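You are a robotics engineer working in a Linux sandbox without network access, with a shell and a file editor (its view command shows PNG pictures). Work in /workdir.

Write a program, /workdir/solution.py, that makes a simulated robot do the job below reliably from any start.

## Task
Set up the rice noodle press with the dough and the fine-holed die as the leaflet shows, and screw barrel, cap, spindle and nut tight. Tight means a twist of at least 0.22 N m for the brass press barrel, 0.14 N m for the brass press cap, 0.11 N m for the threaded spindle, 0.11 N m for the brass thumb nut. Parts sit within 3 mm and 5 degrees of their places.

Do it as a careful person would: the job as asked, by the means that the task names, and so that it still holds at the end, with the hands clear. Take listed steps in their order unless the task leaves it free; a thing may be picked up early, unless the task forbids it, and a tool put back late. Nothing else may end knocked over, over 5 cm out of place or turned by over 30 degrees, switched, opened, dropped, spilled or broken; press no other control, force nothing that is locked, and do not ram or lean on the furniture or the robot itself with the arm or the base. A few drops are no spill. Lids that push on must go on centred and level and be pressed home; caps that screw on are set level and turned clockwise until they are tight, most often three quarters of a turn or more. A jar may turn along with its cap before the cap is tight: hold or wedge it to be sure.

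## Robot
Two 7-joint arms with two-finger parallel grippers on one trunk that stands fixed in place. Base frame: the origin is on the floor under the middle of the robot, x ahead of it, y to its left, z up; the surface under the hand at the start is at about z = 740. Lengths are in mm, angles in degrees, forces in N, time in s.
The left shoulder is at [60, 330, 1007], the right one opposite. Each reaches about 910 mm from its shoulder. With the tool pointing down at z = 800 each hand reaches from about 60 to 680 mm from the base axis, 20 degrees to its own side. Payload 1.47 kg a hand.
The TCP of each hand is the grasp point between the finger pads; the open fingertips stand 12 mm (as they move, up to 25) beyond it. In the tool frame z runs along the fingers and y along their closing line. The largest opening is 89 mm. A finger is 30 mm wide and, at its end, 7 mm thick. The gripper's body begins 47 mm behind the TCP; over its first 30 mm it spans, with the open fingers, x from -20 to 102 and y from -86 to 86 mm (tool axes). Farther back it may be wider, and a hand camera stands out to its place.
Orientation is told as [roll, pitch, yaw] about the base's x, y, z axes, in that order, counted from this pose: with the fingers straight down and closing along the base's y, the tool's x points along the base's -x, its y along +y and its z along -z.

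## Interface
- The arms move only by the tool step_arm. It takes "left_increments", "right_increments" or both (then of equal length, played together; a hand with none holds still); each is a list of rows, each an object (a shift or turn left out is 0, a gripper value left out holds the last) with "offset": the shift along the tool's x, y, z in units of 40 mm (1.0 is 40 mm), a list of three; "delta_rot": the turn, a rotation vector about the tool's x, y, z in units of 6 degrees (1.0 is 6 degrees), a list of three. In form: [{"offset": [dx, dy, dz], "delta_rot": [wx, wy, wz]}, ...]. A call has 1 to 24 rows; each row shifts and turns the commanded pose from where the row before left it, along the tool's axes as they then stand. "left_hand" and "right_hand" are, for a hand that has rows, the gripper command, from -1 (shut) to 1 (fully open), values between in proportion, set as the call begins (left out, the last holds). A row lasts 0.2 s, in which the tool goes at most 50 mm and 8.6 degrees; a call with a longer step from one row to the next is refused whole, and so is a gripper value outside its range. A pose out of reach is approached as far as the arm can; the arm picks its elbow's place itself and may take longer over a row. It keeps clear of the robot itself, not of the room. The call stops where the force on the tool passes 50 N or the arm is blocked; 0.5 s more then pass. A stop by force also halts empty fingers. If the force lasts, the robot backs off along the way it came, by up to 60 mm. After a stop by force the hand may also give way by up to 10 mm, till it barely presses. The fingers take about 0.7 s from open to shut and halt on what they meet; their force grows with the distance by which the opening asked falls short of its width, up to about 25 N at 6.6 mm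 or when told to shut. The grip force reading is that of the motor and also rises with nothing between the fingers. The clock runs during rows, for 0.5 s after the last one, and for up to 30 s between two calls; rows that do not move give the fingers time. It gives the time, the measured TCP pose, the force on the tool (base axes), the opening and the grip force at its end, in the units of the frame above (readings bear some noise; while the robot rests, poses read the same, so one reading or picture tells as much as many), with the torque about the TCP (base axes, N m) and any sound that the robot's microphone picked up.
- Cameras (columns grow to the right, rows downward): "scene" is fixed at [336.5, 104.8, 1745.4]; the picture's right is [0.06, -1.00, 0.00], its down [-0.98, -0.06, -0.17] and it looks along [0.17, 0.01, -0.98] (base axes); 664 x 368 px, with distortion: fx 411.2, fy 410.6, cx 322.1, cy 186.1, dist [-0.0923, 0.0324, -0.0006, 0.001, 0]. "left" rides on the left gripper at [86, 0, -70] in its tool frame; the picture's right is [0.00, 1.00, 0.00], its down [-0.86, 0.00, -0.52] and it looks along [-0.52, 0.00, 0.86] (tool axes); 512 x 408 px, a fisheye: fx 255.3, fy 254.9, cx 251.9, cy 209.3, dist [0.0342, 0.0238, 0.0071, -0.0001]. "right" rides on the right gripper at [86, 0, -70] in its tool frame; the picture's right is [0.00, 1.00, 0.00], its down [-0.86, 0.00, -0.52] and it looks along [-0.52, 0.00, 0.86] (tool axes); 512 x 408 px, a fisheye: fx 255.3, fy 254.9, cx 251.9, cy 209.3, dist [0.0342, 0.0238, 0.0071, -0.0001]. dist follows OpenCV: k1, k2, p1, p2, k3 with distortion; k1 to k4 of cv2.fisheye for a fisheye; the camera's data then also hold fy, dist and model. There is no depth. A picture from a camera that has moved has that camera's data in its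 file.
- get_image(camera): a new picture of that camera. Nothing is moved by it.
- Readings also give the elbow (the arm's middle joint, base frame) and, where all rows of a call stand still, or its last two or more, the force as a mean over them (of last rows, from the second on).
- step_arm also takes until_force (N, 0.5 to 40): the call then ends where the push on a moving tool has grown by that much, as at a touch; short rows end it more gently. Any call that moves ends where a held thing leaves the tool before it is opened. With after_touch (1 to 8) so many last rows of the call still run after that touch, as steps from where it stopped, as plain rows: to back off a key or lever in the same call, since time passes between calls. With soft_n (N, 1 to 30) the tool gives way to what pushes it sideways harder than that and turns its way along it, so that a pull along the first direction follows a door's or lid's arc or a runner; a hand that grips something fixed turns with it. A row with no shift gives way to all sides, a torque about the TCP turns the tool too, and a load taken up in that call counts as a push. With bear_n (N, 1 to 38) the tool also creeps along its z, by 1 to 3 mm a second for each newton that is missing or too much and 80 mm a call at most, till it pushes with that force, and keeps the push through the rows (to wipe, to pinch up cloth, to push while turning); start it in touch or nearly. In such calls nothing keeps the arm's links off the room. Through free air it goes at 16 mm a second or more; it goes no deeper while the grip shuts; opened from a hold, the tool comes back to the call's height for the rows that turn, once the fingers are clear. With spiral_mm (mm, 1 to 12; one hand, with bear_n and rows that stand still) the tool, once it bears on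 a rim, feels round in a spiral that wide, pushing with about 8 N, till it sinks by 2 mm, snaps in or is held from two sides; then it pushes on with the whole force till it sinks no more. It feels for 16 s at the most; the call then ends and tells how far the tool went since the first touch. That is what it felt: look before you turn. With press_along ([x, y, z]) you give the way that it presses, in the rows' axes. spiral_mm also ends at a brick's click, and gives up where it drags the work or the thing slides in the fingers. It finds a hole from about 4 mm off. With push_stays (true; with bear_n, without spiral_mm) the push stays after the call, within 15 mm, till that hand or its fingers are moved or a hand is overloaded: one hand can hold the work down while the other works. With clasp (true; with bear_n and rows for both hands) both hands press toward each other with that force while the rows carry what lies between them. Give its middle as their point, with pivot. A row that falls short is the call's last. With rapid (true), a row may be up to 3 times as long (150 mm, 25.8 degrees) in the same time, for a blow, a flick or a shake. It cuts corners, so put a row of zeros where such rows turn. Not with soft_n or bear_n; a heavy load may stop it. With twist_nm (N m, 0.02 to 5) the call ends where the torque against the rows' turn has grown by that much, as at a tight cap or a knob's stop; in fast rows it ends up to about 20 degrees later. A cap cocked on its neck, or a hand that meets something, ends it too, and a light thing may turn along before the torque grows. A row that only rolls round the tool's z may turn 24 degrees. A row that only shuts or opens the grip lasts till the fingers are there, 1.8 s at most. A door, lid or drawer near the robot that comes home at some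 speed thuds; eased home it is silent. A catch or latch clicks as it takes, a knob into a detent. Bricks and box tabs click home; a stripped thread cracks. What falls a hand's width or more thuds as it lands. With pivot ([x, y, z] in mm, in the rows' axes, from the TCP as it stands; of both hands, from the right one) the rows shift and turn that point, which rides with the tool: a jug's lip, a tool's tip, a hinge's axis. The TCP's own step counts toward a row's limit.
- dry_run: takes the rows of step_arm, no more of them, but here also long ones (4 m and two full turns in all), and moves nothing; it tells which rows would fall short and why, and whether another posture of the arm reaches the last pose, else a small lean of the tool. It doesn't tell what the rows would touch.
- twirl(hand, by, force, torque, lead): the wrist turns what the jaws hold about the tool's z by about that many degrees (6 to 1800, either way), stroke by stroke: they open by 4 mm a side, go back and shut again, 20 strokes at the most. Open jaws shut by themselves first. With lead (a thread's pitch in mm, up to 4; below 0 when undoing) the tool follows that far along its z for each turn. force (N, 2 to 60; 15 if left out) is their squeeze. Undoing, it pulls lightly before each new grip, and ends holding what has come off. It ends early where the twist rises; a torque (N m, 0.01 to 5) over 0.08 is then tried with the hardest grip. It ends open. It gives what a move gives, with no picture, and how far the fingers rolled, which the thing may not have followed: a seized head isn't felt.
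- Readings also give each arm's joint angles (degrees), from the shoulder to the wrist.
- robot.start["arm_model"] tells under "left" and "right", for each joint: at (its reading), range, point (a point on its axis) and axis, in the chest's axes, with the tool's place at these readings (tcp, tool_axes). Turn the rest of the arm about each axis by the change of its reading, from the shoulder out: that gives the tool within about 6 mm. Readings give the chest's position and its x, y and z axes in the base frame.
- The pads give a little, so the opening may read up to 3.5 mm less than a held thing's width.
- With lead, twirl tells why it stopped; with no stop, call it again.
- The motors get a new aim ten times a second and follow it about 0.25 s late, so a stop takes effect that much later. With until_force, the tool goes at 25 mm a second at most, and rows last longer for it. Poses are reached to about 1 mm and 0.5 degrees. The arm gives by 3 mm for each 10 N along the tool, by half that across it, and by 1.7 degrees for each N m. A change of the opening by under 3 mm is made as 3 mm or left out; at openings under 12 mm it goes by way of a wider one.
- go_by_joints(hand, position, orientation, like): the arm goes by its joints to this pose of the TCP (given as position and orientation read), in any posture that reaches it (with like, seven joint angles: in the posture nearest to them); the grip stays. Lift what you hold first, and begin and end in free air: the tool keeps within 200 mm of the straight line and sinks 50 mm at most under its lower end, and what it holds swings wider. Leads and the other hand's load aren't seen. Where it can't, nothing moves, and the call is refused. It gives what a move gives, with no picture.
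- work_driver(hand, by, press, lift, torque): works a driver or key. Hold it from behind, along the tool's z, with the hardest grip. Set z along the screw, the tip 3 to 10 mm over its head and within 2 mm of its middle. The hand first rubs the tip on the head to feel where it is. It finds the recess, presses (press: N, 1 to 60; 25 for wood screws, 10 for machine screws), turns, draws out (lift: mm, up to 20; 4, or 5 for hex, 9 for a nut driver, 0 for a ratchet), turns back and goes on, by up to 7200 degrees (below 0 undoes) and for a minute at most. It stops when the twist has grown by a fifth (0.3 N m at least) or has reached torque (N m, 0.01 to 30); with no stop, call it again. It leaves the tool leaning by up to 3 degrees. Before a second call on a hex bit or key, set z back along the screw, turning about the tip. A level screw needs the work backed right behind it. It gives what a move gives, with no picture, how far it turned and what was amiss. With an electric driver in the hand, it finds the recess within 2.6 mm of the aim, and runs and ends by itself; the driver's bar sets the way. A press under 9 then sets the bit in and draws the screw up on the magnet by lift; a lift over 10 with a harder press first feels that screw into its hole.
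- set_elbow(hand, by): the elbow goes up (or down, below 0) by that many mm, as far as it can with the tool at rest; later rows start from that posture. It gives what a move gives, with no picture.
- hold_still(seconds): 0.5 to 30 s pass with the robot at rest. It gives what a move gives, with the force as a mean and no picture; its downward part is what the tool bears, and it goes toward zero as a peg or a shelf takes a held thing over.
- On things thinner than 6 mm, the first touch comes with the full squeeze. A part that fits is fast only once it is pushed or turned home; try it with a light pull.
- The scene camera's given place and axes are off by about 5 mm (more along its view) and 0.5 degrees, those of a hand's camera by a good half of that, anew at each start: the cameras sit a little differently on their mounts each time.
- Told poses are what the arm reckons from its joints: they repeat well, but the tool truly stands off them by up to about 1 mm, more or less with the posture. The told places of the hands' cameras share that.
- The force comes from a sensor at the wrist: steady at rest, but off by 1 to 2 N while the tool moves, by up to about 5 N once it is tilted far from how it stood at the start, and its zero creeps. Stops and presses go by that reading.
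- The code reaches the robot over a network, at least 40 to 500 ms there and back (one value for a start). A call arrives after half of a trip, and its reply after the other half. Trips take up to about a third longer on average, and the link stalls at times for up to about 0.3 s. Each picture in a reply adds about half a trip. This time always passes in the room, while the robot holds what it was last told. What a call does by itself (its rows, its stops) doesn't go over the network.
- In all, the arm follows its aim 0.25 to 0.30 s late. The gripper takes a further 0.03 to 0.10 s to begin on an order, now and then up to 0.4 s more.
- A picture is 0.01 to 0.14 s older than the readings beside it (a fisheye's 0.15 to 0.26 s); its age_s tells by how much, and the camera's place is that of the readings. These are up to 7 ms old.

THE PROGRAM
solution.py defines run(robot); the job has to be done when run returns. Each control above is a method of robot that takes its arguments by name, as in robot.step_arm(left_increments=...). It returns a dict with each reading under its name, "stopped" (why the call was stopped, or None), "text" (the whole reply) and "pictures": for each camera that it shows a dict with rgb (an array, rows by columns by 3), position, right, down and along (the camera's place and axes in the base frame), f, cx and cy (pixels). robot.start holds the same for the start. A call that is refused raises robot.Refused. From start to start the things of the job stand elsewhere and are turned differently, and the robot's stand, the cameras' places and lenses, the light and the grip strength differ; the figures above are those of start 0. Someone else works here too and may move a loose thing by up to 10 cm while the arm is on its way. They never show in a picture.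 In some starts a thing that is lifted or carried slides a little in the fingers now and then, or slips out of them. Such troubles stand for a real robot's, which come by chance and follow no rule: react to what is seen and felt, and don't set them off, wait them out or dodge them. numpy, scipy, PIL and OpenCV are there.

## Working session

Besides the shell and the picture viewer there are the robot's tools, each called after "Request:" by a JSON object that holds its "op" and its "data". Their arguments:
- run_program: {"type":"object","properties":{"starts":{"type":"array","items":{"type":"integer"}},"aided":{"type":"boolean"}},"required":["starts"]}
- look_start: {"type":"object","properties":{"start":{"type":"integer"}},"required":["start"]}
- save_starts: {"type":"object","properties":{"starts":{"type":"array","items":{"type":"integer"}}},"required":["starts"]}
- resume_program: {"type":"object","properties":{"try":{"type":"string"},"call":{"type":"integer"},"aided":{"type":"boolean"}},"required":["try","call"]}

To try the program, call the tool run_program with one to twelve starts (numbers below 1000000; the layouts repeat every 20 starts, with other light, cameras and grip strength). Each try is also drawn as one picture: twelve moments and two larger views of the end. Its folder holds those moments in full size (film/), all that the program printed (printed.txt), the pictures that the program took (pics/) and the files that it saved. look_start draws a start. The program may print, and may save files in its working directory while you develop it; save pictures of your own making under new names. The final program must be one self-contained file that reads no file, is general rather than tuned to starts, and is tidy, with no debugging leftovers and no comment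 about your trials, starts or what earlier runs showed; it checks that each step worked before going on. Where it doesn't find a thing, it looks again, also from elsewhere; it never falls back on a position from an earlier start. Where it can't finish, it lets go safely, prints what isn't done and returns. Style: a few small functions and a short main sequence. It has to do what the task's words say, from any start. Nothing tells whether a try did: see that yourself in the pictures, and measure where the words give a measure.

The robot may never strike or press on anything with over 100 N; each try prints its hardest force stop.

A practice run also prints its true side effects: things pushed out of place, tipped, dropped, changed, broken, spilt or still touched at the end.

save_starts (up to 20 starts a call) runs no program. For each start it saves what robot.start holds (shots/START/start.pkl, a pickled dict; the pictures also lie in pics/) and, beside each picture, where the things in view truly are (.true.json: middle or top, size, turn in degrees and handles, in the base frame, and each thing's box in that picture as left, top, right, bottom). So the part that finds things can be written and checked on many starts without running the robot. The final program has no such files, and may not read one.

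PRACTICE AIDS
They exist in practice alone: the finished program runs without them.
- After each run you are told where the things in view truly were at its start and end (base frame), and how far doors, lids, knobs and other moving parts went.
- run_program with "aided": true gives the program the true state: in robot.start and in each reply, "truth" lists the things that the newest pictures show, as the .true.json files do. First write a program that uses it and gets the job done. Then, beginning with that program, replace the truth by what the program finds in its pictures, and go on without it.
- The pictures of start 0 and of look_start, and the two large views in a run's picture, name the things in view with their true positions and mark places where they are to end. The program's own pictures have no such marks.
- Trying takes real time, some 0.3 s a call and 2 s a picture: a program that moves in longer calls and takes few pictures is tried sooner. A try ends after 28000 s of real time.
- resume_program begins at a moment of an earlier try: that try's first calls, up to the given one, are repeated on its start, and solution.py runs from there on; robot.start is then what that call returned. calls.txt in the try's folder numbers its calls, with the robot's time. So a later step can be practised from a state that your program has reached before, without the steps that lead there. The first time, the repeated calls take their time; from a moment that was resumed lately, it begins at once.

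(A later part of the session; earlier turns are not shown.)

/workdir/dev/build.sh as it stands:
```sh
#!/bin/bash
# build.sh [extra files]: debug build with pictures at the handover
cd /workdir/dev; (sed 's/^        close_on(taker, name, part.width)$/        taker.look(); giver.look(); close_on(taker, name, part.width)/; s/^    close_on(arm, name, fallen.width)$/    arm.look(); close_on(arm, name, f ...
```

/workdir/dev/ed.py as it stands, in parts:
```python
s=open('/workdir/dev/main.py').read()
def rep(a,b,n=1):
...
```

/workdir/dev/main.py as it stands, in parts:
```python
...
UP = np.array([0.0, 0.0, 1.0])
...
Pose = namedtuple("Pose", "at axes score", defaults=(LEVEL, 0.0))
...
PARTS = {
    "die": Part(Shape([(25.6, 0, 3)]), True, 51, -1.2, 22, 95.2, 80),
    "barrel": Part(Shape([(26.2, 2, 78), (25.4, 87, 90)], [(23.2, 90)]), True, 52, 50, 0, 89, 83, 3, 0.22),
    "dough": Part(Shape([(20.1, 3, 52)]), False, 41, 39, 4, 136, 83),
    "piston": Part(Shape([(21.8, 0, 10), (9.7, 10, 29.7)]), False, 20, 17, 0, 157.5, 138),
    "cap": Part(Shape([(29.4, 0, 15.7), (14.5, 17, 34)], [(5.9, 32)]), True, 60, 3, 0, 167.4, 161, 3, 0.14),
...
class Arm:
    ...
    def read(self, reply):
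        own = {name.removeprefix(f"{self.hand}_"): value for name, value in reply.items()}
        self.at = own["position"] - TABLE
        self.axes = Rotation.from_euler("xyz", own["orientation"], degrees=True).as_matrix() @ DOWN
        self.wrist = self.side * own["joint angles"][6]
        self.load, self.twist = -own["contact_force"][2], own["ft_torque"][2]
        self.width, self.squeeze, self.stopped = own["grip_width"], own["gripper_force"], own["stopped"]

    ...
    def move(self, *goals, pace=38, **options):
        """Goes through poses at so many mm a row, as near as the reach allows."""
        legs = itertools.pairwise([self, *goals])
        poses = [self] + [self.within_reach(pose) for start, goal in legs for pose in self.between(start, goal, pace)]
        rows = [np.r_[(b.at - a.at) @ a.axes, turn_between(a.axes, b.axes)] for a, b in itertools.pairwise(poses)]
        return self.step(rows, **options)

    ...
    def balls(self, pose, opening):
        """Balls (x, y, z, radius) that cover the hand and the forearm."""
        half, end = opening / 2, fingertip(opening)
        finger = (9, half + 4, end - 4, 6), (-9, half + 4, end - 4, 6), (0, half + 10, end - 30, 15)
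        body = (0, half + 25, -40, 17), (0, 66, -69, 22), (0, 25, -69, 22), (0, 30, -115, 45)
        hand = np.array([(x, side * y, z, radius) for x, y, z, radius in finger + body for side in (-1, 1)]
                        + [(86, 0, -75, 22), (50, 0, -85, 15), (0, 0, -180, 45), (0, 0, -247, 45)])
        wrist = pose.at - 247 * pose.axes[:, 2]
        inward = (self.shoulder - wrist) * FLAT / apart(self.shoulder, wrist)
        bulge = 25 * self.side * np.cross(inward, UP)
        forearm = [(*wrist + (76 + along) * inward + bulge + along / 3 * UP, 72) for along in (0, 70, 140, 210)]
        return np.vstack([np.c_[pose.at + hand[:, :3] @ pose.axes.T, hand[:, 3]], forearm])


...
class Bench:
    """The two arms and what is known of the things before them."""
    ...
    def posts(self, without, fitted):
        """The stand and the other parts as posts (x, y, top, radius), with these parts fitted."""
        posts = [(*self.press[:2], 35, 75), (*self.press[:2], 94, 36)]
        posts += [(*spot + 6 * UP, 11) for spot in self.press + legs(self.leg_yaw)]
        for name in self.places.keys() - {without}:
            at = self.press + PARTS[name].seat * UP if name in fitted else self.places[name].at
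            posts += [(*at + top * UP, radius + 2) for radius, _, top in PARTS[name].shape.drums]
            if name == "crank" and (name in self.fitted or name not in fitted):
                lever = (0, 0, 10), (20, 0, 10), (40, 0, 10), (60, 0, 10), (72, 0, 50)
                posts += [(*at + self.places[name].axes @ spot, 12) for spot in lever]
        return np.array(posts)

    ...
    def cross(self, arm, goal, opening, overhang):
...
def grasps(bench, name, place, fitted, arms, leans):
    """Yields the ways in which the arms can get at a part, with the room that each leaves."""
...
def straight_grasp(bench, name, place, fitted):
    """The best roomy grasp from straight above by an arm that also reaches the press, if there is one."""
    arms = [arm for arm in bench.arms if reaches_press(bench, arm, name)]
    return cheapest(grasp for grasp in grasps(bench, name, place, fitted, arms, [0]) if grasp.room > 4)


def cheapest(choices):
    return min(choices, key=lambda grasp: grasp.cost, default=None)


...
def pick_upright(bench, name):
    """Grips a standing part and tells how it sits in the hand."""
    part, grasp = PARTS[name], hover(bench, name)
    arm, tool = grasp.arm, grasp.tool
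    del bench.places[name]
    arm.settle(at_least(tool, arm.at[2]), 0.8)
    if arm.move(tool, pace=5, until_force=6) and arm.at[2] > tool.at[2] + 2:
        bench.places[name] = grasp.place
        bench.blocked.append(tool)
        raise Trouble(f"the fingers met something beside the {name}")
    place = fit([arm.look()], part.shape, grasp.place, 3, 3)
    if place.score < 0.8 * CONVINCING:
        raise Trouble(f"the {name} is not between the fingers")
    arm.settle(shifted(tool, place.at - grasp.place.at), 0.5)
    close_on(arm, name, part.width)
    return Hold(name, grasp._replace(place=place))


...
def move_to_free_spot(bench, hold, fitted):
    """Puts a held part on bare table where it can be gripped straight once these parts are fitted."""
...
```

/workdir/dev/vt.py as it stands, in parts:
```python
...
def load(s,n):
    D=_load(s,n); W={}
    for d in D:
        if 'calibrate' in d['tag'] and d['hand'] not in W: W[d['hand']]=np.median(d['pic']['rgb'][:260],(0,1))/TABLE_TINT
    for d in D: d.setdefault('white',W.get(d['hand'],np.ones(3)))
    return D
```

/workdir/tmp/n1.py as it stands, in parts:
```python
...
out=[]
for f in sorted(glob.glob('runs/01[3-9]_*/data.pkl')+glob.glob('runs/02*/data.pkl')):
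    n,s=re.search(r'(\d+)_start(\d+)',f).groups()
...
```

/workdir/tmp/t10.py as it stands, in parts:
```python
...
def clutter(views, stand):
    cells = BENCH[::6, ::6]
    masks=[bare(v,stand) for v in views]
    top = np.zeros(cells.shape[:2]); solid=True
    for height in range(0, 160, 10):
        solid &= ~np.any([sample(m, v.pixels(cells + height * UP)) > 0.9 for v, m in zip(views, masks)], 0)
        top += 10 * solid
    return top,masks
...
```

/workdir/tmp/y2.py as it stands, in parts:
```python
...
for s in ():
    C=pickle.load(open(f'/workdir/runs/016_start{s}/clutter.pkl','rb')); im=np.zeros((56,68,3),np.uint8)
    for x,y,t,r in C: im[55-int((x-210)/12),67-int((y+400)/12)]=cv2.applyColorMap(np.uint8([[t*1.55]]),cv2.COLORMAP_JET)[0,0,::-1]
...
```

View /workdir/runs/032_start121/film.png

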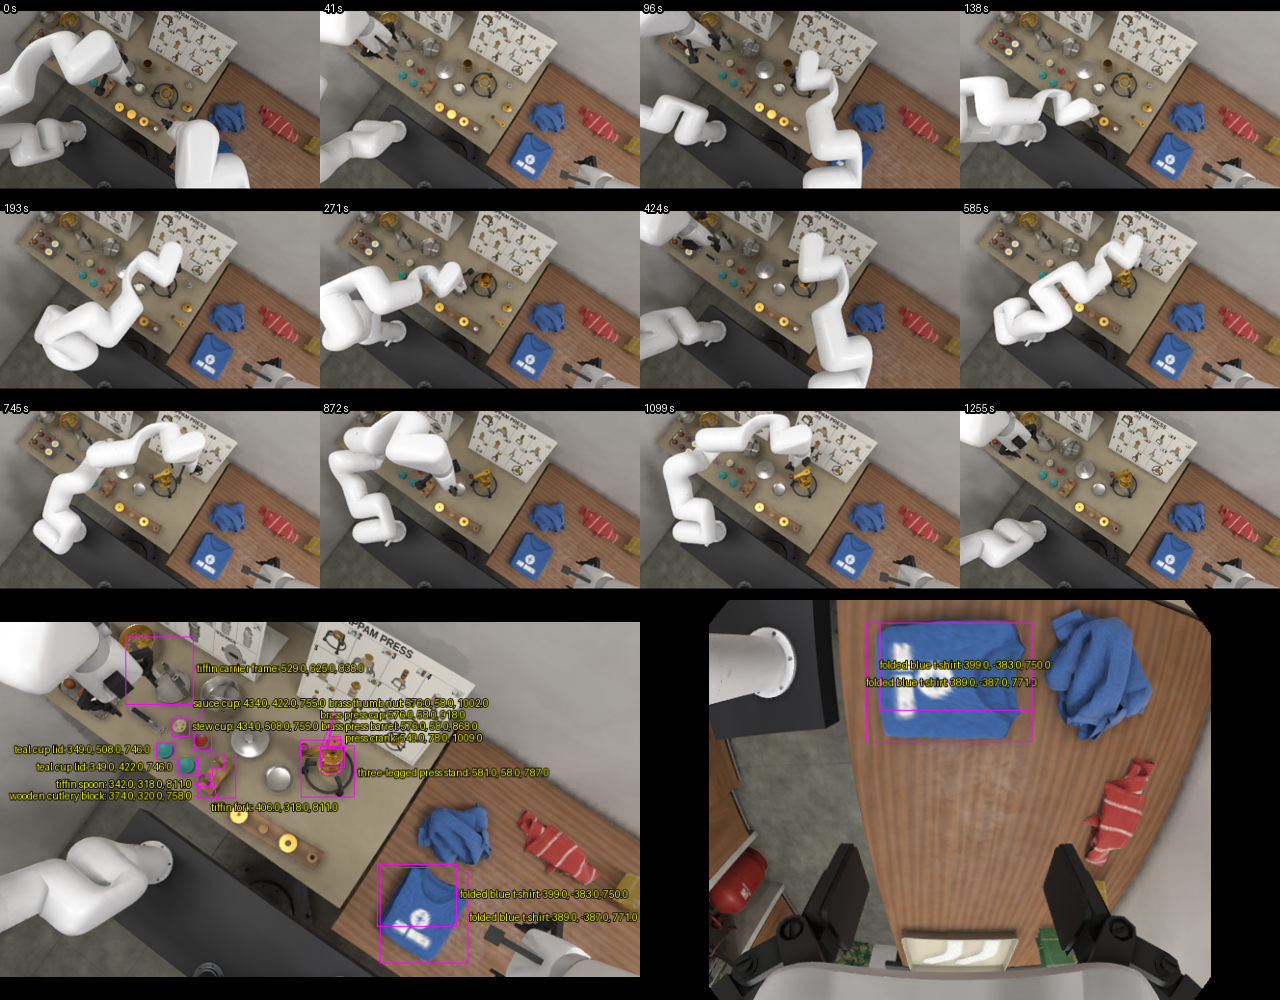

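```bash
cd /workdir && cat > tmp/handy.py <<'E'
import sys,glob,pickle,types,numpy as np
from multiprocessing import Pool
src=open('dev/main.py').read()
old='''        bulge = 25 * self.side * np.cross(inward, UP)
        forearm = [(*wrist + (76 + along) * inward + bulge + along / 3 * UP, 72) for along in (0, 70, 140, 210)]
'''
new='''        outward = self.side * np.cross(inward, UP)
        forearm = [(*wrist + (76 + along) * inward + swing, 72) for along in (0, 70, 140, 210)
                   for swing in (25 * outward + along / 3 * UP, along / 8 * UP - along / 3 * outward)]
'''
sw='''                posts += [(*at + self.places[name].axes @ spot, 12) for spot in lever]
'''
def mk(sunk,r):
    s=src.replace(old,new) if sunk else src
    if r: s=s.replace(sw,sw+f'''            elif name == "crank":
                posts.append((*at + 50 * UP, {r}))
''')
    m=types.ModuleType('m'); exec(s,m.__dict__); return m
V={'old':mk(0,0),'sunk':mk(1,0),'s+50':mk(1,50),'s+84':mk(1,84)}
def one(run):
    s=int(run.split('start')[1]); D=pickle.load(open(run+'/data.pkl','rb')); cl=pickle.load(open(run+'/clutter.pkl','rb'))
    d=next(d for d in D if not d['tag'].startswith(':'))
    st=pickle.load(open(f'shots/{s%20}/start.pkl','rb')); out=[]
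    for k,m in V.items():
        b=m.Bench(types.SimpleNamespace(start=st)); b.press=d['press']; b.clutter=cl; b.places={n:m.Pose(*p) for n,p in d['loose'].items()}
        b.leg_yaw=[t['yaw'] for n,t in d['truth'].items() if 'stand' in n][0]+90
        order=list(m.PARTS); res=[]
        for i,n in enumerate(order):
            if n in b.places and not m.PARTS[n].rest and not m.straight_grasp(b,n,b.places[n],order[:i]):
                p=b.places[n]; g=m.straight_grasp(b,n,p,[]) or m.cheapest(m.grasps(b,n,p,[],b.arms,m.LEANS))
                hold=types.SimpleNamespace(name=n,arm=g.arm,lean=g.lean,origin=g.tool,pose=lambda:p)
                got=[]; m.put_down=lambda bb,h,t:got.append(t); del b.places[n]
                try: m.move_to_free_spot(b,hold,order[:i]); res.append(f'{n}>{got[0].at[0]:.0f},{got[0].at[1]:.0f}'); b.places[n]=m.Pose(got[0].at*m.FLAT,p.axes)
                except m.Trouble: res.append(n+'>NONE'); b.places[n]=p
        out.append(f'{k}:'+' '.join(res))
    return f'{s%20:2d} {run[5:]} press {d["press"][:2].round()} nut {d["loose"]["nut"][0][:2].round() if "nut" in d["loose"] else None} '+' | '.join(out)
runs={}
for r in ('020','024','027','028','032'):
    for f in glob.glob(f'runs/{r}_start*/clutter.pkl'):
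        run=f[:-12]; s=int(run.split('start')[1]); runs[(s%20,r=='032' and s in(121,27,109))]=run
with Pool(6) as p:
    for l in p.map(one,[runs[k] for k in sorted(runs)]): print(l)
E
time python tmp/handy.py
python - <<'E'
import re,glob,numpy as np
e=[]
for f in glob.glob('/workdir/runs/032_start*/log.txt')+glob.glob('/workdir/runs/028_start*/log.txt'):
    z=None
    for l in open(f):
        m=re.match(r'(\d+) ([\d.]+) (\S+) ([lr]) \[([^\]]*)\]',l)
        if not m: continue
        zz=float(m[5].split(',')[2])
        if m[3].endswith('pick_upright>move') and 'stopped' not in l: z=zz
        elif 'pick_upright>close_on' in m[3] and z: e.append(z-zz); z=None
print(len(e),np.percentile(e,[0,5,50,95,99,100]))
E
```

```text
 0 032_start120 press [621.  88.] nut [ 450. -105.] old:piston>402,-40 | sunk:piston>402,-40 | s+50:piston>402,-40 | s+84:piston>402,-40
 1 027_start61 press [527.  15.] nut [683.  96.] old: | sunk: | s+50:nut>666,320 | s+84:nut>666,320
 1 032_start121 press [576.  58.] nut [682.  96.] old: | sunk:nut>666,320 | s+50:nut>666,320 | s+84:nut>666,320
 2 028_start62 press [583.  23.] nut [283. -52.] old: | sunk: | s+50: | s+84:
 3 032_start23 press [533.  36.] nut [469. 209.] old: | sunk: | s+50: | s+84:
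 4 028_start64 press [507.  39.] nut [582. 159.] old: | sunk: | s+50: | s+84:nut>690,392
 5 032_start25 press [566. -64.] nut [446. -38.] old: | sunk: | s+50: | s+84:nut>450,-160
 6 028_start66 press [604.  28.] nut [ 529. -142.] old: | sunk: | s+50: | s+84:
 7 028_start67 press [568.  18.] nut [374. 194.] old: | sunk: | s+50: | s+84:
 7 032_start27 press [517.   8.] nut [374. 194.] old:crank>402,114 | sunk:crank>402,114 | s+50:crank>402,114 | s+84:crank>402,114
 8 028_start68 press [551.  30.] nut [425.  80.] old: | sunk: | s+50: | s+84:nut>666,320
 9 024_start49 press [553.  28.] nut [345. 245.] old: | sunk: | s+50: | s+84:
 9 032_start109 press [581. -27.] nut [346. 245.] old: | sunk: | s+50: | s+84:
10 032_start30 press [635. -24.] nut [751. -52.] old:nut>517,55 | sunk:nut>517,55 | s+50:nut>517,55 | s+84:nut>517,-112
11 027_start71 press [500.  84.] nut [288.  26.] old: | sunk: | s+50: | s+84:
12 027_start52 press [568.  10.] nut [417. -59.] old: | sunk: | s+50: | s+84:
13 032_start33 press [541. -81.] nut [625. 181.] old: | sunk: | s+50: | s+84:
14 027_start54 press [623.  29.] nut [ 399. -156.] old: | sunk: | s+50: | s+84:
15 032_start115 press [602. -24.] nut [681. 124.] old: | sunk: | s+50: | s+84:
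16 032_start116 press [496.  22.] nut [627.  36.] old: | sunk:nut>618,104 | s+50:nut>570,-88 | s+84:nut>570,-112
17 032_start37 press [603. -11.] nut [378. 224.] old: | sunk: | s+50: | s+84:
18 032_start38 press [560.  85.] nut [276. -57.] old: | sunk: | s+50: | s+84:
19 027_start59 press [627. -21.] nut [438. 174.] old: | sunk: | s+50: | s+84:
204 [-3.9   -1.2   -0.2    0.885  1.1    1.4  ]
real	0m16.603s
user	0m29.106s
sys	0m1.551s
```

```bash
cd /workdir && python - <<'E'
p='dev/main.py'; s=open(p).read()
def rep(a,b):
    global s
    assert s.count(a)==1,a
    s=s.replace(a,b)
rep('''        bulge = 25 * self.side * np.cross(inward, UP)
        forearm = [(*wrist + (76 + along) * inward + bulge + along / 3 * UP, 72) for along in (0, 70, 140, 210)]
''','''        outward = self.side * np.cross(inward, UP)
        forearm = [(*wrist + (76 + along) * inward + swing, 72) for along in (0, 70, 140, 210)
                   for swing in (along / 3 * UP + 25 * outward, along / 8 * UP - along / 3 * outward)]
''')
rep('''that cover the hand and the forearm."""''','''that cover the hand and the forearm, with the elbow raised or sunk."""''')
sw='''                posts += [(*at + self.places[name].axes @ spot, 12) for spot in lever]
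'''
rep(sw,sw+'''            elif name == "crank":  # Which way it will point is not known yet.
                posts.append((*at + 50 * UP, 50))
''')
rep('''    if arm.move(tool, pace=5, until_force=6) and arm.at[2] > tool.at[2] + 2:
''','''    arm.move(tool, pace=5, until_force=6)
    if arm.at[2] > tool.at[2] + 2.3:
''')
open(p,'w').write(s)
E
awk 'length>120' dev/main.py; dev/build.sh; python -c "import ast;ast.parse(open('solution.py').read())"
```

```text
(no output)
```

Request:
{"op": "run_program", "data": {"starts": [121,21,41,116,36,110,24,35,26,28,39,22], "aided": true}}

```text
start 121: the program ran to its end; ended at 738 s after 475 calls; force stops 0; side effects: none; picture: runs/033_start121/film.png
truly, at the start (base frame, mm): three-legged press stand middle [530.0, 16.0, 787.0], turned -90.0 degrees; fine-holed die middle [327.0, 115.0, 763.0], turned 95.0 degrees; rice dough roll middle [474.0, 167.0, 771.0], turned 112.0 degrees; steel piston middle [665.0, -63.0, 755.0], turned 158.0 degrees; press crank middle [447.0, -124.0, 765.0], turned 89.0 degrees; brass press barrel middle [609.0, 198.0, 785.0], turned 23.0 degrees; brass press cap middle [544.0, -125.0, 757.0], turned 15.0 degrees; threaded spindle middle [340.0, -45.0, 796.0], turned 95.0 degrees; brass thumb nut middle [683.0, 96.0, 747.0], turned 32.0 degrees; tiffin fork middle [406.0, 318.0, 811.0], turned -90.0 degrees; tiffin spoon middle [342.0, 318.0, 811.0], turned -90.0 degrees; star die middle [321.0, 197.0, 763.0], turned 95.0 degrees; small steel saucer middle [474.0, 167.0, 745.0], turned 112.0 degrees; wooden cutlery block middle [374.0, 320.0, 758.0], turned -90.0 degrees; wide-holed die middle [334.0, 33.0, 763.0], turned 95.0 degrees; wooden die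 board middle [330.0, 79.0, 758.0], turned -85.0 degrees
truly, at the end (base frame, mm): three-legged press stand middle [530.0, 16.0, 787.0], turned -90.0 degrees; press crank middle [552.0, -6.0, 1010.0], turned -41.0 degrees; brass press barrel middle [526.0, 16.0, 868.0], turned 84.0 degrees; brass press cap middle [526.0, 16.0, 918.0], turned -104.0 degrees; threaded spindle middle [526.0, 16.0, 957.0], turned -127.0 degrees; brass thumb nut middle [526.0, 16.0, 1002.0], turned -79.0 degrees; tiffin fork middle [406.0, 318.0, 811.0], turned -90.0 degrees; tiffin spoon middle [342.0, 318.0, 811.0], turned -90.0 degrees; folded blue t-shirt middle [389.0, -387.0, 771.0], turned -89.0 degrees; sauce cup middle [434.0, 422.0, 755.0], turned 90.0 degrees; stew cup middle [434.0, 508.0, 755.0], turned 90.0 degrees; teal cup lid middle [349.0, 422.0, 746.0], turned 90.0 degrees; folded blue t-shirt middle [399.0, -383.0, 750.0], turned -91.0 degrees; teal cup lid middle [349.0, 508.0, 746.0], turned 90.0 degrees; wooden cutlery block middle [374.0, 320.0, 758.0], turned -90.0 degrees; carrier handle middle [394.0, 625.0, 764.0], turned -90.0 degrees
calls 475 time 738.1 cpu 18

start 21: the program ran to its end; ended at 2076 s after 958 calls; force stops 0; side effects: none; picture: runs/033_start21/film.png
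truly, at the start (base frame, mm): three-legged press stand middle [530.0, 16.0, 787.0], turned -90.0 degrees; fine-holed die middle [327.0, 115.0, 763.0], turned 95.0 degrees; rice dough roll middle [474.0, 167.0, 771.0], turned 112.0 degrees; steel piston middle [665.0, -63.0, 755.0], turned 158.0 degrees; press crank middle [447.0, -124.0, 765.0], turned 89.0 degrees; brass press barrel middle [609.0, 198.0, 785.0], turned 23.0 degrees; brass press cap middle [544.0, -125.0, 757.0], turned 15.0 degrees; threaded spindle middle [340.0, -45.0, 796.0], turned 95.0 degrees; brass thumb nut middle [683.0, 96.0, 747.0], turned 32.0 degrees; tiffin fork middle [406.0, 318.0, 811.0], turned -90.0 degrees; tiffin spoon middle [342.0, 318.0, 811.0], turned -90.0 degrees; small steel saucer middle [474.0, 167.0, 745.0], turned 112.0 degrees; star die middle [321.0, 197.0, 763.0], turned 95.0 degrees; wide-holed die middle [334.0, 33.0, 763.0], turned 95.0 degrees; wooden die board middle [330.0, 79.0, 758.0], turned -85.0 degrees; wooden cutlery block middle [374.0, 320.0, 758.0], turned -90.0 degrees
truly, at the end (base frame, mm): three-legged press stand middle [530.0, 15.0, 787.0], turned -90.0 degrees; press crank middle [550.0, -8.0, 1009.0], turned -45.0 degrees; brass press barrel middle [526.0, 15.0, 868.0], turned 92.0 degrees; brass press cap middle [526.0, 15.0, 918.0], turned -101.0 degrees; threaded spindle middle [526.0, 15.0, 957.0], turned -132.0 degrees; brass thumb nut middle [526.0, 15.0, 1002.0], turned -148.0 degrees; tiffin fork middle [406.0, 318.0, 811.0], turned -90.0 degrees; tiffin spoon middle [342.0, 318.0, 811.0], turned -90.0 degrees; folded blue t-shirt middle [389.0, -387.0, 771.0], turned -89.0 degrees; sauce cup middle [434.0, 422.0, 755.0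], turned 90.0 degrees; stew cup middle [434.0, 508.0, 755.0], turned 90.0 degrees; teal cup lid middle [349.0, 422.0, 746.0], turned 90.0 degrees; folded blue t-shirt middle [399.0, -383.0, 750.0], turned -91.0 degrees; teal cup lid middle [349.0, 508.0, 746.0], turned 90.0 degrees; wooden cutlery block middle [374.0, 320.0, 758.0], turned -90.0 degrees; tiffin carrier frame middle [529.0, 625.0, 838.0], turned -90.0 degrees
SLID 129 208.9 barrel:bring_to_press>line_up>look [-0.  0.  5.] [ 0. -0. -0.]
TROUBLE 412 714.2 nut:bring_to_press>line_up>travel stopped in row 9 (left hand): the held thing left the tool; 
TROUBLE 472 885.8 nut:bring_to_press>line_up>travel stopped in row 4 (left hand): the held thing left the tool; 
TROUBLE 538 1065.7 nut:bring_to_press>line_up>travel stopped in row 8 (left hand): the held thing left the tool; 
TROUBLE 783 1670.7 nut:screw>put_down>travel stopped in row 2 (left hand): the held thing left the tool; 
TROUBLE 783 1670.7 nut:screw>put_down>height the nut slipped out
calls 958 time 2076.2 cpu 167

start 41: the program ran to its end; ended at 917 s after 534 calls; force stops 0; side effects: none; picture: runs/033_start41/film.png
truly, at the start (base frame, mm): three-legged press stand middle [530.0, 16.0, 787.0], turned -90.0 degrees; fine-holed die middle [327.0, 115.0, 763.0], turned 95.0 degrees; rice dough roll middle [474.0, 167.0, 771.0], turned 112.0 degrees; steel piston middle [665.0, -63.0, 755.0], turned 158.0 degrees; press crank middle [447.0, -124.0, 765.0], turned 89.0 degrees; brass press barrel middle [609.0, 198.0, 785.0], turned 23.0 degrees; brass press cap middle [544.0, -125.0, 757.0], turned 15.0 degrees; threaded spindle middle [340.0, -45.0, 796.0], turned 95.0 degrees; brass thumb nut middle [683.0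, 96.0, 747.0], turned 32.0 degrees; tiffin fork middle [406.0, 318.0, 811.0], turned -90.0 degrees; tiffin spoon middle [342.0, 318.0, 811.0], turned -90.0 degrees; star die middle [320.0, 197.0, 763.0], turned 95.0 degrees; folded blue t-shirt middle [389.0, -387.0, 771.0], turned -89.0 degrees; wooden cutlery block middle [374.0, 320.0, 758.0], turned -90.0 degrees; folded blue t-shirt middle [399.0, -382.0, 750.0], turned -91.0 degrees; small steel saucer middle [474.0, 167.0, 745.0], turned 112.0 degrees
truly, at the end (base frame, mm): three-legged press stand middle [530.0, 16.0, 787.0], turned -90.0 degrees; press crank middle [559.0, 10.0, 1009.0], turned -10.0 degrees; brass press barrel middle [526.0, 16.0, 868.0], turned 142.0 degrees; brass press cap middle [526.0, 16.0, 918.0], turned -104.0 degrees; threaded spindle middle [526.0, 16.0, 957.0], turned 173.0 degrees; brass thumb nut middle [526.0, 16.0, 1002.0], turned -96.0 degrees; tiffin fork middle [406.0, 318.0, 811.0], turned -90.0 degrees; tiffin spoon middle [342.0, 318.0, 811.0], turned -90.0 degrees; folded blue t-shirt middle [389.0, -387.0, 771.0], turned -89.0 degrees; sauce cup middle [434.0, 422.0, 755.0], turned 90.0 degrees; stew cup middle [434.0, 508.0, 755.0], turned 90.0 degrees; teal cup lid middle [349.0, 422.0, 746.0], turned 90.0 degrees; folded blue t-shirt middle [399.0, -382.0, 750.0], turned -91.0 degrees; teal cup lid middle [349.0, 508.0, 746.0], turned 90.0 degrees; wooden cutlery block middle [374.0, 320.0, 758.0], turned -90.0 degrees; tiffin carrier frame middle [529.0, 625.0, 838.0], turned -90.0 degrees
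TROUBLE 353 534.5 crank:bring_to_press>line_up>travel stopped in row 4 (right hand): the held thing left the tool;
calls 534 time 916.6 cpu 242

start 116: the program ran to its end; ended at 869 s after 524 calls; force stops 0; side effects: none; picture: runs/033_start116/film.png
truly, at the start (base frame, mm): three-legged press stand middle [500.0, 21.0, 787.0], turned -94.0 degrees; fine-holed die middle [342.0, 70.0, 763.0], turned 92.0 degrees; rice dough roll middle [502.0, 186.0, 771.0], turned 85.0 degrees; steel piston middle [642.0, -55.0, 755.0], turned -134.0 degrees; press crank middle [414.0, -126.0, 765.0], turned 77.0 degrees; brass press barrel middle [625.0, 195.0, 785.0], turned 26.0 degrees; brass press cap middle [485.0, -104.0, 757.0], turned 90.0 degrees; threaded spindle middle [347.0, -91.0, 796.0], turned 92.0 degrees; brass thumb nut middle [627.0, 36.0, 747.0], turned -15.0 degrees; tiffin spoon middle [342.0, 318.0, 811.0], turned -90.0 degrees; tiffin fork middle [406.0, 318.0, 811.0], turned -90.0 degrees; wide-holed die middle [344.0, -12.0, 763.0], turned 92.0 degrees; star die middle [340.0, 152.0, 763.0], turned 92.0 degrees; folded blue t-shirt middle [389.0, -387.0, 771.0], turned -89.0 degrees; folded blue t-shirt middle [399.0, -382.0, 750.0], turned -91.0 degrees; wooden die board middle [343.0, 34.0, 758.0], turned -88.0 degrees
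truly, at the end (base frame, mm): three-legged press stand middle [500.0, 21.0, 787.0], turned -94.0 degrees; steel piston middle [496.0, 20.0, 893.0], turned -139.0 degrees; press crank middle [463.0, 30.0, 1010.0], turned 165.0 degrees; brass press barrel middle [496.0, 21.0, 868.0], turned -101.0 degrees; brass press cap middle [496.0, 21.0, 918.0], turned -2.0 degrees; threaded spindle middle [496.0, 21.0, 957.0], turned 168.0 degrees; brass thumb nut middle [496.0, 21.0, 1002.0], turned 12.0 degrees; tiffin fork middle [406.0, 318.0, 811.0], turned -90.0 degrees; tiffin spoon middle [342.0, 318.0, 811.0], turned -90.0 degrees; folded blue t-shirt middle [389.0, -387.0, 771.0], turned -89.0 degrees; sauce cup middle [434.0, 422.0, 755.0], turned 90.0 degrees; stew cup middle [434.0, 508.0, 755.0], turned 90.0 degrees; teal cup lid middle [349.0, 422.0, 746.0], turned 90.0 degrees; folded blue t-shirt middle [399.0, -382.0, 750.0], turned -91.0 degrees; teal cup lid middle [349.0, 508.0, 746.0], turned 90.0 degrees; wooden cutlery block middle [374.0, 320.0, 758.0], turned -90.0 degrees
TROUBLE 200 313.2 dough:bring_to_press>line_up>travel stopped in row 5 (left hand): the held thing left the tool; 
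calls 524 time 868.8 cpu 20

start 36: the program ran to its end; ended at 772 s after 480 calls; force stops 0; side effects: none; picture: runs/033_start36/film.png
truly, at the start (base frame, mm): three-legged press stand middle [500.0, 21.0, 787.0], turned -94.0 degrees; fine-holed die middle [342.0, 70.0, 763.0], turned 92.0 degrees; rice dough roll middle [502.0, 186.0, 771.0], turned 85.0 degrees; steel piston middle [642.0, -55.0, 755.0], turned -134.0 degrees; press crank middle [414.0, -126.0, 765.0], turned 77.0 degrees; brass press barrel middle [625.0, 195.0, 785.0], turned 26.0 degrees; brass press cap middle [485.0, -104.0, 757.0], turned 90.0 degrees; threaded spindle middle [347.0, -91.0, 796.0], turned 92.0 degrees; brass thumb nut middle [627.0, 36.0, 747.0], turned -15.0 degrees; star die middle [340.0, 152.0, 763.0], turned 92.0 degrees; tiffin spoon middle [342.0, 318.0, 811.0], turned -90.0 degrees; tiffin fork middle [406.0, 318.0, 811.0], turned -90.0 degrees; wide-holed die middle [344.0, -12.0, 763.0], turned 92.0 degrees; wooden die board middle [343.0, 34.0, 758.0], turned -88.0 degrees; folded blue t-shirt middle [389.0, -387.0, 771.0], turned -89.0 degrees; small steel saucer middle [502.0, 186.0, 745.0], turned 85.0 degrees
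truly, at the end (base frame, mm): three-legged press stand middle [500.0, 21.0, 787.0], turned -94.0 degrees; press crank middle [519.0, -4.0, 1009.0], turned -48.0 degrees; brass press barrel middle [496.0, 21.0, 868.0], turned -99.0 degrees; brass press cap middle [496.0, 21.0, 918.0], turned -4.0 degrees; threaded spindle middle [496.0, 21.0, 957.0], turned -135.0 degrees; brass thumb nut middle [496.0, 21.0, 1002.0], turned 86.0 degrees; tiffin fork middle [406.0, 318.0, 811.0], turned -90.0 degrees; tiffin spoon middle [342.0, 318.0, 811.0], turned -90.0 degrees; folded blue t-shirt middle [389.0, -387.0, 771.0], turned -89.0 degrees; sauce cup middle [434.0, 422.0, 755.0], turned 90.0 degrees; stew cup middle [434.0, 508.0, 755.0], turned 90.0 degrees; teal cup lid middle [349.0, 422.0, 746.0], turned 90.0 degrees; folded blue t-shirt middle [399.0, -382.0, 750.0], turned -91.0 degrees; teal cup lid middle [349.0, 508.0, 746.0], turned 90.0 degrees; wooden cutlery block middle [374.0, 320.0, 758.0], turned -90.0 degrees; tiffin carrier frame middle [529.0, 625.0, 838.0], turned -90.0 degrees
calls 480 time 771.5 cpu 18

start 110: the program ran to its end; ended at 796 s after 477 calls; force stops 0; side effects: none; picture: runs/033_start110/film.png
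truly, at the start (base frame, mm): three-legged press stand middle [638.0, -25.0, 787.0], turned -90.0 degrees; fine-holed die middle [425.0, 44.0, 763.0], turned 89.0 degrees; rice dough roll middle [612.0, 130.0, 771.0], turned 99.0 degrees; steel piston middle [700.0, -180.0, 755.0], turned 29.0 degrees; press crank middle [506.0, -244.0, 765.0], turned 58.0 degrees; brass press barrel middle [716.0, 151.0, 785.0], turned 60.0 degrees; brass press cap middle [607.0, -152.0, 757.0], turned -67.0 degrees; threaded spindle middle [421.0, -117.0, 796.0], turned 89.0 degrees; brass thumb nut middle [751.0, -52.0, 747.0], turned -99.0 degrees; tiffin spoon middle [442.0, 268.0, 811.0], turned -90.0 degrees; tiffin fork middle [506.0, 268.0, 811.0], turned -90.0 degrees; star die middle [426.0, 126.0, 763.0], turned 89.0 degrees; wide-holed die middle [423.0, -38.0, 763.0], turned 89.0 degrees; wooden die board middle [424.0, 8.0, 758.0], turned -91.0 degrees; wooden cutlery block middle [474.0, 270.0, 758.0], turned -90.0 degrees; folded blue t-shirt middle [489.0, -436.0, 771.0], turned -89.0 degrees
truly, at the end (base frame, mm): three-legged press stand middle [638.0, -25.0, 787.0], turned -90.0 degrees; fine-holed die middle [634.0, -25.0, 821.0], turned 100.0 degrees; rice dough roll middle [634.0, -25.0, 850.0], turned 80.0 degrees; steel piston middle [634.0, -25.0, 893.0], turned 51.0 degrees; press crank middle [642.0, -58.0, 1009.0], turned -76.0 degrees; brass press barrel middle [634.0, -25.0, 868.0], turned -169.0 degrees; brass press cap middle [634.0, -25.0, 918.0], turned -173.0 degrees; threaded spindle middle [634.0, -25.0, 957.0], turned -73.0 degrees; brass thumb nut middle [634.0, -25.0, 1002.0], turned -49.0 degrees; tiffin spoon middle [442.0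, 268.0, 811.0], turned -90.0 degrees; folded blue t-shirt middle [489.0, -436.0, 771.0], turned -89.0 degrees; tiffin fork middle [506.0, 268.0, 811.0], turned -90.0 degrees; teal cup lid middle [449.0, 458.0, 746.0], turned 90.0 degrees; folded blue t-shirt middle [499.0, -432.0, 750.0], turned -91.0 degrees; teal cup lid middle [449.0, 372.0, 746.0], turned 90.0 degrees; stew cup middle [534.0, 458.0, 755.0], turned 90.0 degrees
calls 477 time 795.6 cpu 17

start 24: the program ran to its end; ended at 714 s after 469 calls; force stops 0; side effects: none; picture: runs/033_start24/film.png
truly, at the start (base frame, mm): three-legged press stand middle [511.0, 39.0, 787.0], turned -90.0 degrees; fine-holed die middle [332.0, 63.0, 763.0], turned 98.0 degrees; rice dough roll middle [444.0, 175.0, 771.0], turned 91.0 degrees; steel piston middle [623.0, -154.0, 755.0], turned 93.0 degrees; press crank middle [414.0, -164.0, 765.0], turned -4.0 degrees; brass press barrel middle [632.0, 245.0, 785.0], turned -108.0 degrees; brass press cap middle [537.0, -98.0, 757.0], turned 52.0 degrees; threaded spindle middle [354.0, -97.0, 796.0], turned 98.0 degrees; brass thumb nut middle [582.0, 159.0, 747.0], turned -95.0 degrees; tiffin fork middle [406.0, 318.0, 811.0], turned -90.0 degrees; tiffin spoon middle [342.0, 318.0, 811.0], turned -90.0 degrees; small steel saucer middle [444.0, 175.0, 745.0], turned 91.0 degrees; wooden cutlery block middle [374.0, 320.0, 758.0], turned -90.0 degrees; tiffin carrier lid middle [524.0, 310.0, 754.0], turned 90.0 degrees; wide-holed die middle [343.0, -19.0, 763.0], turned 98.0 degrees; star die middle [321.0, 144.0, 763.0], turned 98.0 degrees
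truly, at the end (base frame, mm): three-legged press stand middle [511.0, 39.0, 787.0], turned -90.0 degrees; press crank middle [520.0, 8.0, 1009.0], turned -68.0 degrees; brass press barrel middle [506.0, 39.0, 868.0], turned 132.0 degrees; brass press cap middle [507.0, 39.0, 918.0], turned -44.0 degrees; threaded spindle middle [507.0, 39.0, 957.0], turned -154.0 degrees; brass thumb nut middle [507.0, 39.0, 1002.0], turned 62.0 degrees; tiffin fork middle [406.0, 318.0, 811.0], turned -90.0 degrees; tiffin spoon middle [342.0, 318.0, 811.0], turned -90.0 degrees; folded blue t-shirt middle [389.0, -387.0, 771.0], turned -89.0 degrees; sauce cup middle [434.0, 422.0, 755.0], turned 90.0 degrees; stew cup middle [434.0, 508.0, 755.0], turned 90.0 degrees; teal cup lid middle [349.0, 422.0, 746.0], turned 90.0 degrees; folded blue t-shirt middle [399.0, -382.0, 750.0], turned -91.0 degrees; teal cup lid middle [349.0, 508.0, 746.0], turned 90.0 degrees; wooden cutlery block middle [374.0, 320.0, 758.0], turned -90.0 degrees; tiffin carrier frame middle [529.0, 625.0, 838.0], turned -90.0 degrees
calls 469 time 714.3 cpu 16

start 35: the program ran to its end; ended at 698 s after 451 calls; force stops 0; side effects: none; picture: runs/033_start35/film.png
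truly, at the start (base frame, mm): three-legged press stand middle [606.0, -24.0, 787.0], turned -86.0 degrees; fine-holed die middle [381.0, -21.0, 763.0], turned 84.0 degrees; rice dough roll middle [492.0, 138.0, 771.0], turned 87.0 degrees; steel piston middle [686.0, -177.0, 755.0], turned 58.0 degrees; press crank middle [469.0, -128.0, 765.0], turned -104.0 degrees; brass press barrel middle [614.0, 151.0, 785.0], turned 101.0 degrees; brass press cap middle [561.0, -165.0, 757.0], turned 73.0 degrees; threaded spindle middle [365.0, -181.0, 796.0], turned 84.0 degrees; brass thumb nut middle [681.0, 124.0, 747.0], turned 40.0 degrees; wide-holed die middle [373.0, -103.0, 763.0], turned 84.0 degrees; tiffin spoon middle [392.0, 268.0, 811.0], turned -90.0 degrees; wooden die board middle [377.0, -57.0, 758.0], turned -96.0 degrees; tiffin fork middle [456.0, 268.0, 811.0], turned -90.0 degrees; folded blue t-shirt middle [439.0, -437.0, 771.0], turned -89.0 degrees; folded blue t-shirt middle [449.0, -432.0, 750.0], turned -91.0 degrees; star die middle [389.0, 60.0, 763.0], turned 84.0 degrees
truly, at the end (base frame, mm): three-legged press stand middle [605.0, -23.0, 787.0], turned -85.0 degrees; press crank middle [571.0, -40.0, 1009.0], turned -151.0 degrees; brass press barrel middle [600.0, -24.0, 868.0], turned -154.0 degrees; brass press cap middle [600.0, -24.0, 918.0], turned -49.0 degrees; threaded spindle middle [600.0, -24.0, 957.0], turned -148.0 degrees; brass thumb nut middle [600.0, -24.0, 1002.0], turned -66.0 degrees; folded blue t-shirt middle [439.0, -437.0, 771.0], turned -89.0 degrees; tiffin spoon middle [392.0, 268.0, 811.0], turned -90.0 degrees; tiffin fork middle [456.0, 268.0, 811.0], turned -90.0 degrees; teal cup lid middle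 [399.0, 458.0, 746.0], turned 90.0 degrees; folded blue t-shirt middle [449.0, -432.0, 750.0], turned -91.0 degrees; stew cup middle [484.0, 458.0, 755.0], turned 90.0 degrees; teal cup lid middle [399.0, 372.0, 746.0], turned 90.0 degrees; sauce cup middle [484.0, 372.0, 755.0], turned 90.0 degrees; carrier handle middle [444.0, 575.0, 764.0], turned -90.0 degrees; tiffin carrier frame middle [579.0, 575.0, 838.0], turned -90.0 degrees
calls 451 time 698.0 cpu 16

start 26: the program ran to its end; ended at 847 s after 446 calls; force stops 0; side effects: none; picture: runs/033_start26/film.png
truly, at the start (base frame, mm): three-legged press stand middle [609.0, 28.0, 787.0], turned -85.0 degrees; fine-holed die middle [395.0, 162.0, 763.0], turned 95.0 degrees; rice dough roll middle [509.0, 180.0, 771.0], turned 90.0 degrees; steel piston middle [669.0, -108.0, 755.0], turned -86.0 degrees; press crank middle [426.0, -120.0, 765.0], turned -48.0 degrees; brass press barrel middle [690.0, 193.0, 785.0], turned -86.0 degrees; brass press cap middle [603.0, 189.0, 757.0], turned -14.0 degrees; threaded spindle middle [409.0, 1.0, 796.0], turned 95.0 degrees; brass thumb nut middle [530.0, -142.0, 747.0], turned 169.0 degrees; tiffin spoon middle [392.0, 318.0, 811.0], turned -90.0 degrees; tiffin fork middle [456.0, 318.0, 811.0], turned -90.0 degrees; wide-holed die middle [402.0, 80.0, 763.0], turned 95.0 degrees; star die middle [388.0, 243.0, 763.0], turned 95.0 degrees; wooden die board middle [398.0, 126.0, 758.0], turned -85.0 degrees; wooden cutlery block middle [424.0, 320.0, 758.0], turned -90.0 degrees; small steel saucer middle [509.0, 180.0, 745.0], turned 90.0 degrees
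truly, at the end (base frame, mm): three-legged press stand middle [609.0, 28.0, 787.0], turned -85.0 degrees; press crank middle [571.0, 34.0, 1009.0], turned 168.0 degrees; brass press barrel middle [605.0, 27.0, 868.0], turned -1.0 degrees; brass press cap middle [605.0, 27.0, 918.0], turned 163.0 degrees; threaded spindle middle [605.0, 27.0, 957.0], turned -99.0 degrees; brass thumb nut middle [605.0, 27.0, 1002.0], turned -102.0 degrees; tiffin spoon middle [392.0, 318.0, 811.0], turned -90.0 degrees; tiffin fork middle [456.0, 318.0, 811.0], turned -90.0 degrees; folded blue t-shirt middle [439.0, -387.0, 771.0], turned -89.0 degrees; teal cup lid middle [399.0, 422.0, 746.0], turned 90.0 degrees; sauce cup middle [484.0, 422.0, 755.0], turned 90.0 degrees; teal cup lid middle [399.0, 508.0, 746.0], turned 90.0 degrees; stew cup middle [484.0, 508.0, 755.0], turned 90.0 degrees; folded blue t-shirt middle [449.0, -383.0, 750.0], turned -91.0 degrees; wooden cutlery block middle [424.0, 320.0, 758.0], turned -90.0 degrees; carrier handle middle [444.0, 625.0, 764.0], turned -90.0 degrees
calls 446 time 846.5 cpu 17

start 28: the program ran to its end; ended at 1156 s after 554 calls; force stops 0; side effects: none; picture: runs/033_start28/film.png
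truly, at the start (base frame, mm): three-legged press stand middle [555.0, 30.0, 787.0], turned -86.0 degrees; fine-holed die middle [341.0, 70.0, 763.0], turned 93.0 degrees; rice dough roll middle [447.0, 177.0, 771.0], turned 97.0 degrees; steel piston middle [643.0, -116.0, 755.0], turned -117.0 degrees; press crank middle [451.0, -125.0, 765.0], turned -82.0 degrees; brass press barrel middle [600.0, 166.0, 785.0], turned -118.0 degrees; brass press cap middle [534.0, -117.0, 757.0], turned 105.0 degrees; threaded spindle middle [349.0, -91.0, 796.0], turned 93.0 degrees; brass thumb nut middle [425.0, 81.0, 747.0], turned -168.0 degrees; tiffin fork middle [406.0, 318.0, 811.0], turned -90.0 degrees; tiffin spoon middle [342.0, 318.0, 811.0], turned -90.0 degrees; star die middle [337.0, 152.0, 763.0], turned 93.0 degrees; small steel saucer middle [447.0, 177.0, 745.0], turned 97.0 degrees; wooden cutlery block middle [374.0, 320.0, 758.0], turned -90.0 degrees; folded blue t-shirt middle [389.0, -387.0, 771.0], turned -89.0 degrees; tiffin carrier lid middle [524.0, 310.0, 754.0], turned 90.0 degrees
truly, at the end (base frame, mm): three-legged press stand middle [555.0, 30.0, 787.0], turned -86.0 degrees; press crank middle [575.0, 6.0, 1009.0], turned -45.0 degrees; brass press barrel middle [550.0, 30.0, 868.0], turned 5.0 degrees; brass press cap middle [550.0, 30.0, 918.0], turned -118.0 degrees; threaded spindle middle [550.0, 30.0, 957.0], turned 138.0 degrees; brass thumb nut middle [551.0, 30.0, 1002.0], turned 91.0 degrees; tiffin fork middle [406.0, 318.0, 811.0], turned -90.0 degrees; tiffin spoon middle [342.0, 318.0, 811.0], turned -90.0 degrees; folded blue t-shirt middle [389.0, -387.0, 771.0], turned -89.0 degrees; sauce cup middle [434.0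, 422.0, 755.0], turned 90.0 degrees; stew cup middle [434.0, 508.0, 755.0], turned 90.0 degrees; folded blue t-shirt middle [399.0, -382.0, 750.0], turned -91.0 degrees; teal cup lid middle [349.0, 422.0, 746.0], turned 90.0 degrees; teal cup lid middle [349.0, 508.0, 746.0], turned 90.0 degrees; wooden cutlery block middle [374.0, 320.0, 758.0], turned -90.0 degrees; tiffin carrier frame middle [529.0, 625.0, 838.0], turned -90.0 degrees
TROUBLE 338 552.4 crank:pick>pick_upright>hover the crank is not where it seemed to be
calls 554 time 1155.9 cpu 372

start 39: the program ran to its end; ended at 835 s after 464 calls; force stops 0; side effects: none; picture: runs/033_start39/film.png
truly, at the start (base frame, mm): three-legged press stand middle [626.0, -25.0, 787.0], turned 172.0 degrees; fine-holed die middle [400.0, 10.0, 763.0], turned 85.0 degrees; rice dough roll middle [519.0, 133.0, 771.0], turned 95.0 degrees; steel piston middle [760.0, -188.0, 755.0], turned -149.0 degrees; press crank middle [501.0, -122.0, 765.0], turned 97.0 degrees; brass press barrel middle [666.0, 140.0, 785.0], turned 155.0 degrees; brass press cap middle [576.0, -163.0, 757.0], turned 96.0 degrees; threaded spindle middle [386.0, -151.0, 796.0], turned 85.0 degrees; brass thumb nut middle [438.0, 175.0, 747.0], turned -41.0 degrees; tiffin fork middle [456.0, 268.0, 811.0], turned -90.0 degrees; tiffin spoon middle [392.0, 268.0, 811.0], turned -90.0 degrees; star die middle [408.0, 91.0, 763.0], turned 85.0 degrees; wide-holed die middle [393.0, -72.0, 763.0], turned 85.0 degrees; wooden cutlery block middle [424.0, 270.0, 758.0], turned -90.0 degrees; small steel saucer middle [519.0, 133.0, 745.0], turned 95.0 degrees; wooden die board middle [397.0, -26.0, 758.0], turned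 -95.0 degrees
truly, at the end (base frame, mm): three-legged press stand middle [626.0, -25.0, 787.0], turned 172.0 degrees; press crank middle [637.0, -53.0, 1009.0], turned -73.0 degrees; brass press barrel middle [627.0, -21.0, 868.0], turned -57.0 degrees; brass press cap middle [627.0, -21.0, 918.0], turned -2.0 degrees; threaded spindle middle [627.0, -21.0, 957.0], turned -160.0 degrees; brass thumb nut middle [627.0, -21.0, 1002.0], turned -177.0 degrees; folded blue t-shirt middle [439.0, -437.0, 771.0], turned -89.0 degrees; tiffin spoon middle [392.0, 268.0, 811.0], turned -90.0 degrees; tiffin fork middle [456.0, 268.0, 811.0], turned -90.0 degrees; teal cup lid middle [399.0, 458.0, 746.0], turned 90.0 degrees; folded blue t-shirt middle [449.0, -432.0, 750.0], turned -91.0 degrees; stew cup middle [484.0, 458.0, 755.0], turned 90.0 degrees; teal cup lid middle [399.0, 372.0, 746.0], turned 90.0 degrees; sauce cup middle [484.0, 372.0, 755.0], turned 90.0 degrees; carrier handle middle [444.0, 575.0, 764.0], turned -90.0 degrees; tiffin carrier frame middle [579.0, 575.0, 838.0], turned -90.0 degrees
SLID 215 361.5 piston:bring_to_press>line_up>look [0.  0.  4.1] [-0. -0.  0.]
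calls 464 time 835.0 cpu 17

start 22: the program ran to its end; ended at 1225 s after 611 calls; force stops 0; side effects: none; picture: runs/033_start22/film.png
truly, at the start (base frame, mm): three-legged press stand middle [588.0, 23.0, 787.0], turned -88.0 degrees; fine-holed die middle [365.0, 61.0, 763.0], turned 86.0 degrees; rice dough roll middle [473.0, 177.0, 771.0], turned 110.0 degrees; steel piston middle [641.0, -130.0, 755.0], turned -38.0 degrees; press crank middle [442.0, -81.0, 765.0], turned -102.0 degrees; brass press barrel middle [602.0, 190.0, 785.0], turned -166.0 degrees; brass press cap middle [528.0, -134.0, 757.0], turned 74.0 degrees; threaded spindle middle [355.0, -100.0, 796.0], turned 86.0 degrees; brass thumb nut middle [284.0, -53.0, 747.0], turned -103.0 degrees; tiffin spoon middle [342.0, 318.0, 811.0], turned -90.0 degrees; tiffin fork middle [406.0, 318.0, 811.0], turned -90.0 degrees; wide-holed die middle [360.0, -21.0, 763.0], turned 86.0 degrees; folded blue t-shirt middle [389.0, -387.0, 771.0], turned -89.0 degrees; star die middle [370.0, 142.0, 763.0], turned 86.0 degrees; folded blue t-shirt middle [399.0, -382.0, 750.0], turned -91.0 degrees; wooden die board middle [363.0, 25.0, 758.0], turned -94.0 degrees
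truly, at the end (base frame, mm): three-legged press stand middle [588.0, 23.0, 787.0], turned -88.0 degrees; press crank middle [606.0, -2.0, 1009.0], turned -49.0 degrees; brass press barrel middle [583.0, 23.0, 868.0], turned -16.0 degrees; brass press cap middle [583.0, 23.0, 918.0], turned -48.0 degrees; threaded spindle middle [583.0, 23.0, 957.0], turned -136.0 degrees; brass thumb nut middle [583.0, 23.0, 1002.0], turned 41.0 degrees; tiffin fork middle [406.0, 318.0, 811.0], turned -90.0 degrees; tiffin spoon middle [342.0, 318.0, 811.0], turned -90.0 degrees; folded blue t-shirt middle [389.0, -387.0, 771.0], turned -89.0 degrees; sauce cup middle [434.0, 422.0, 755.0], turned 90.0 degrees; stew cup middle [434.0, 508.0, 755.0], turned 90.0 degrees; folded blue t-shirt middle [399.0, -382.0, 750.0], turned -91.0 degrees; teal cup lid middle [349.0, 422.0, 746.0], turned 90.0 degrees; teal cup lid middle [349.0, 508.0, 746.0], turned 90.0 degrees; wooden cutlery block middle [374.0, 320.0, 758.0], turned -90.0 degrees; tiffin carrier frame middle [529.0, 625.0, 838.0], turned -90.0 degrees
TROUBLE 340 552.2 crank:bring_to_press>line_up>travel stopped in row 4 (right hand): the held thing left the tool;
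TROUBLE 439 833.4 crank:bring_to_press>line_up>travel stopped in row 4 (left hand): the held thing left the tool; 
SLID 535 1095.3 nut:bring_to_press>line_up>look [0.  0.  3.3] [ 0. -0. -0.]
calls 611 time 1224.9 cpu 486
```

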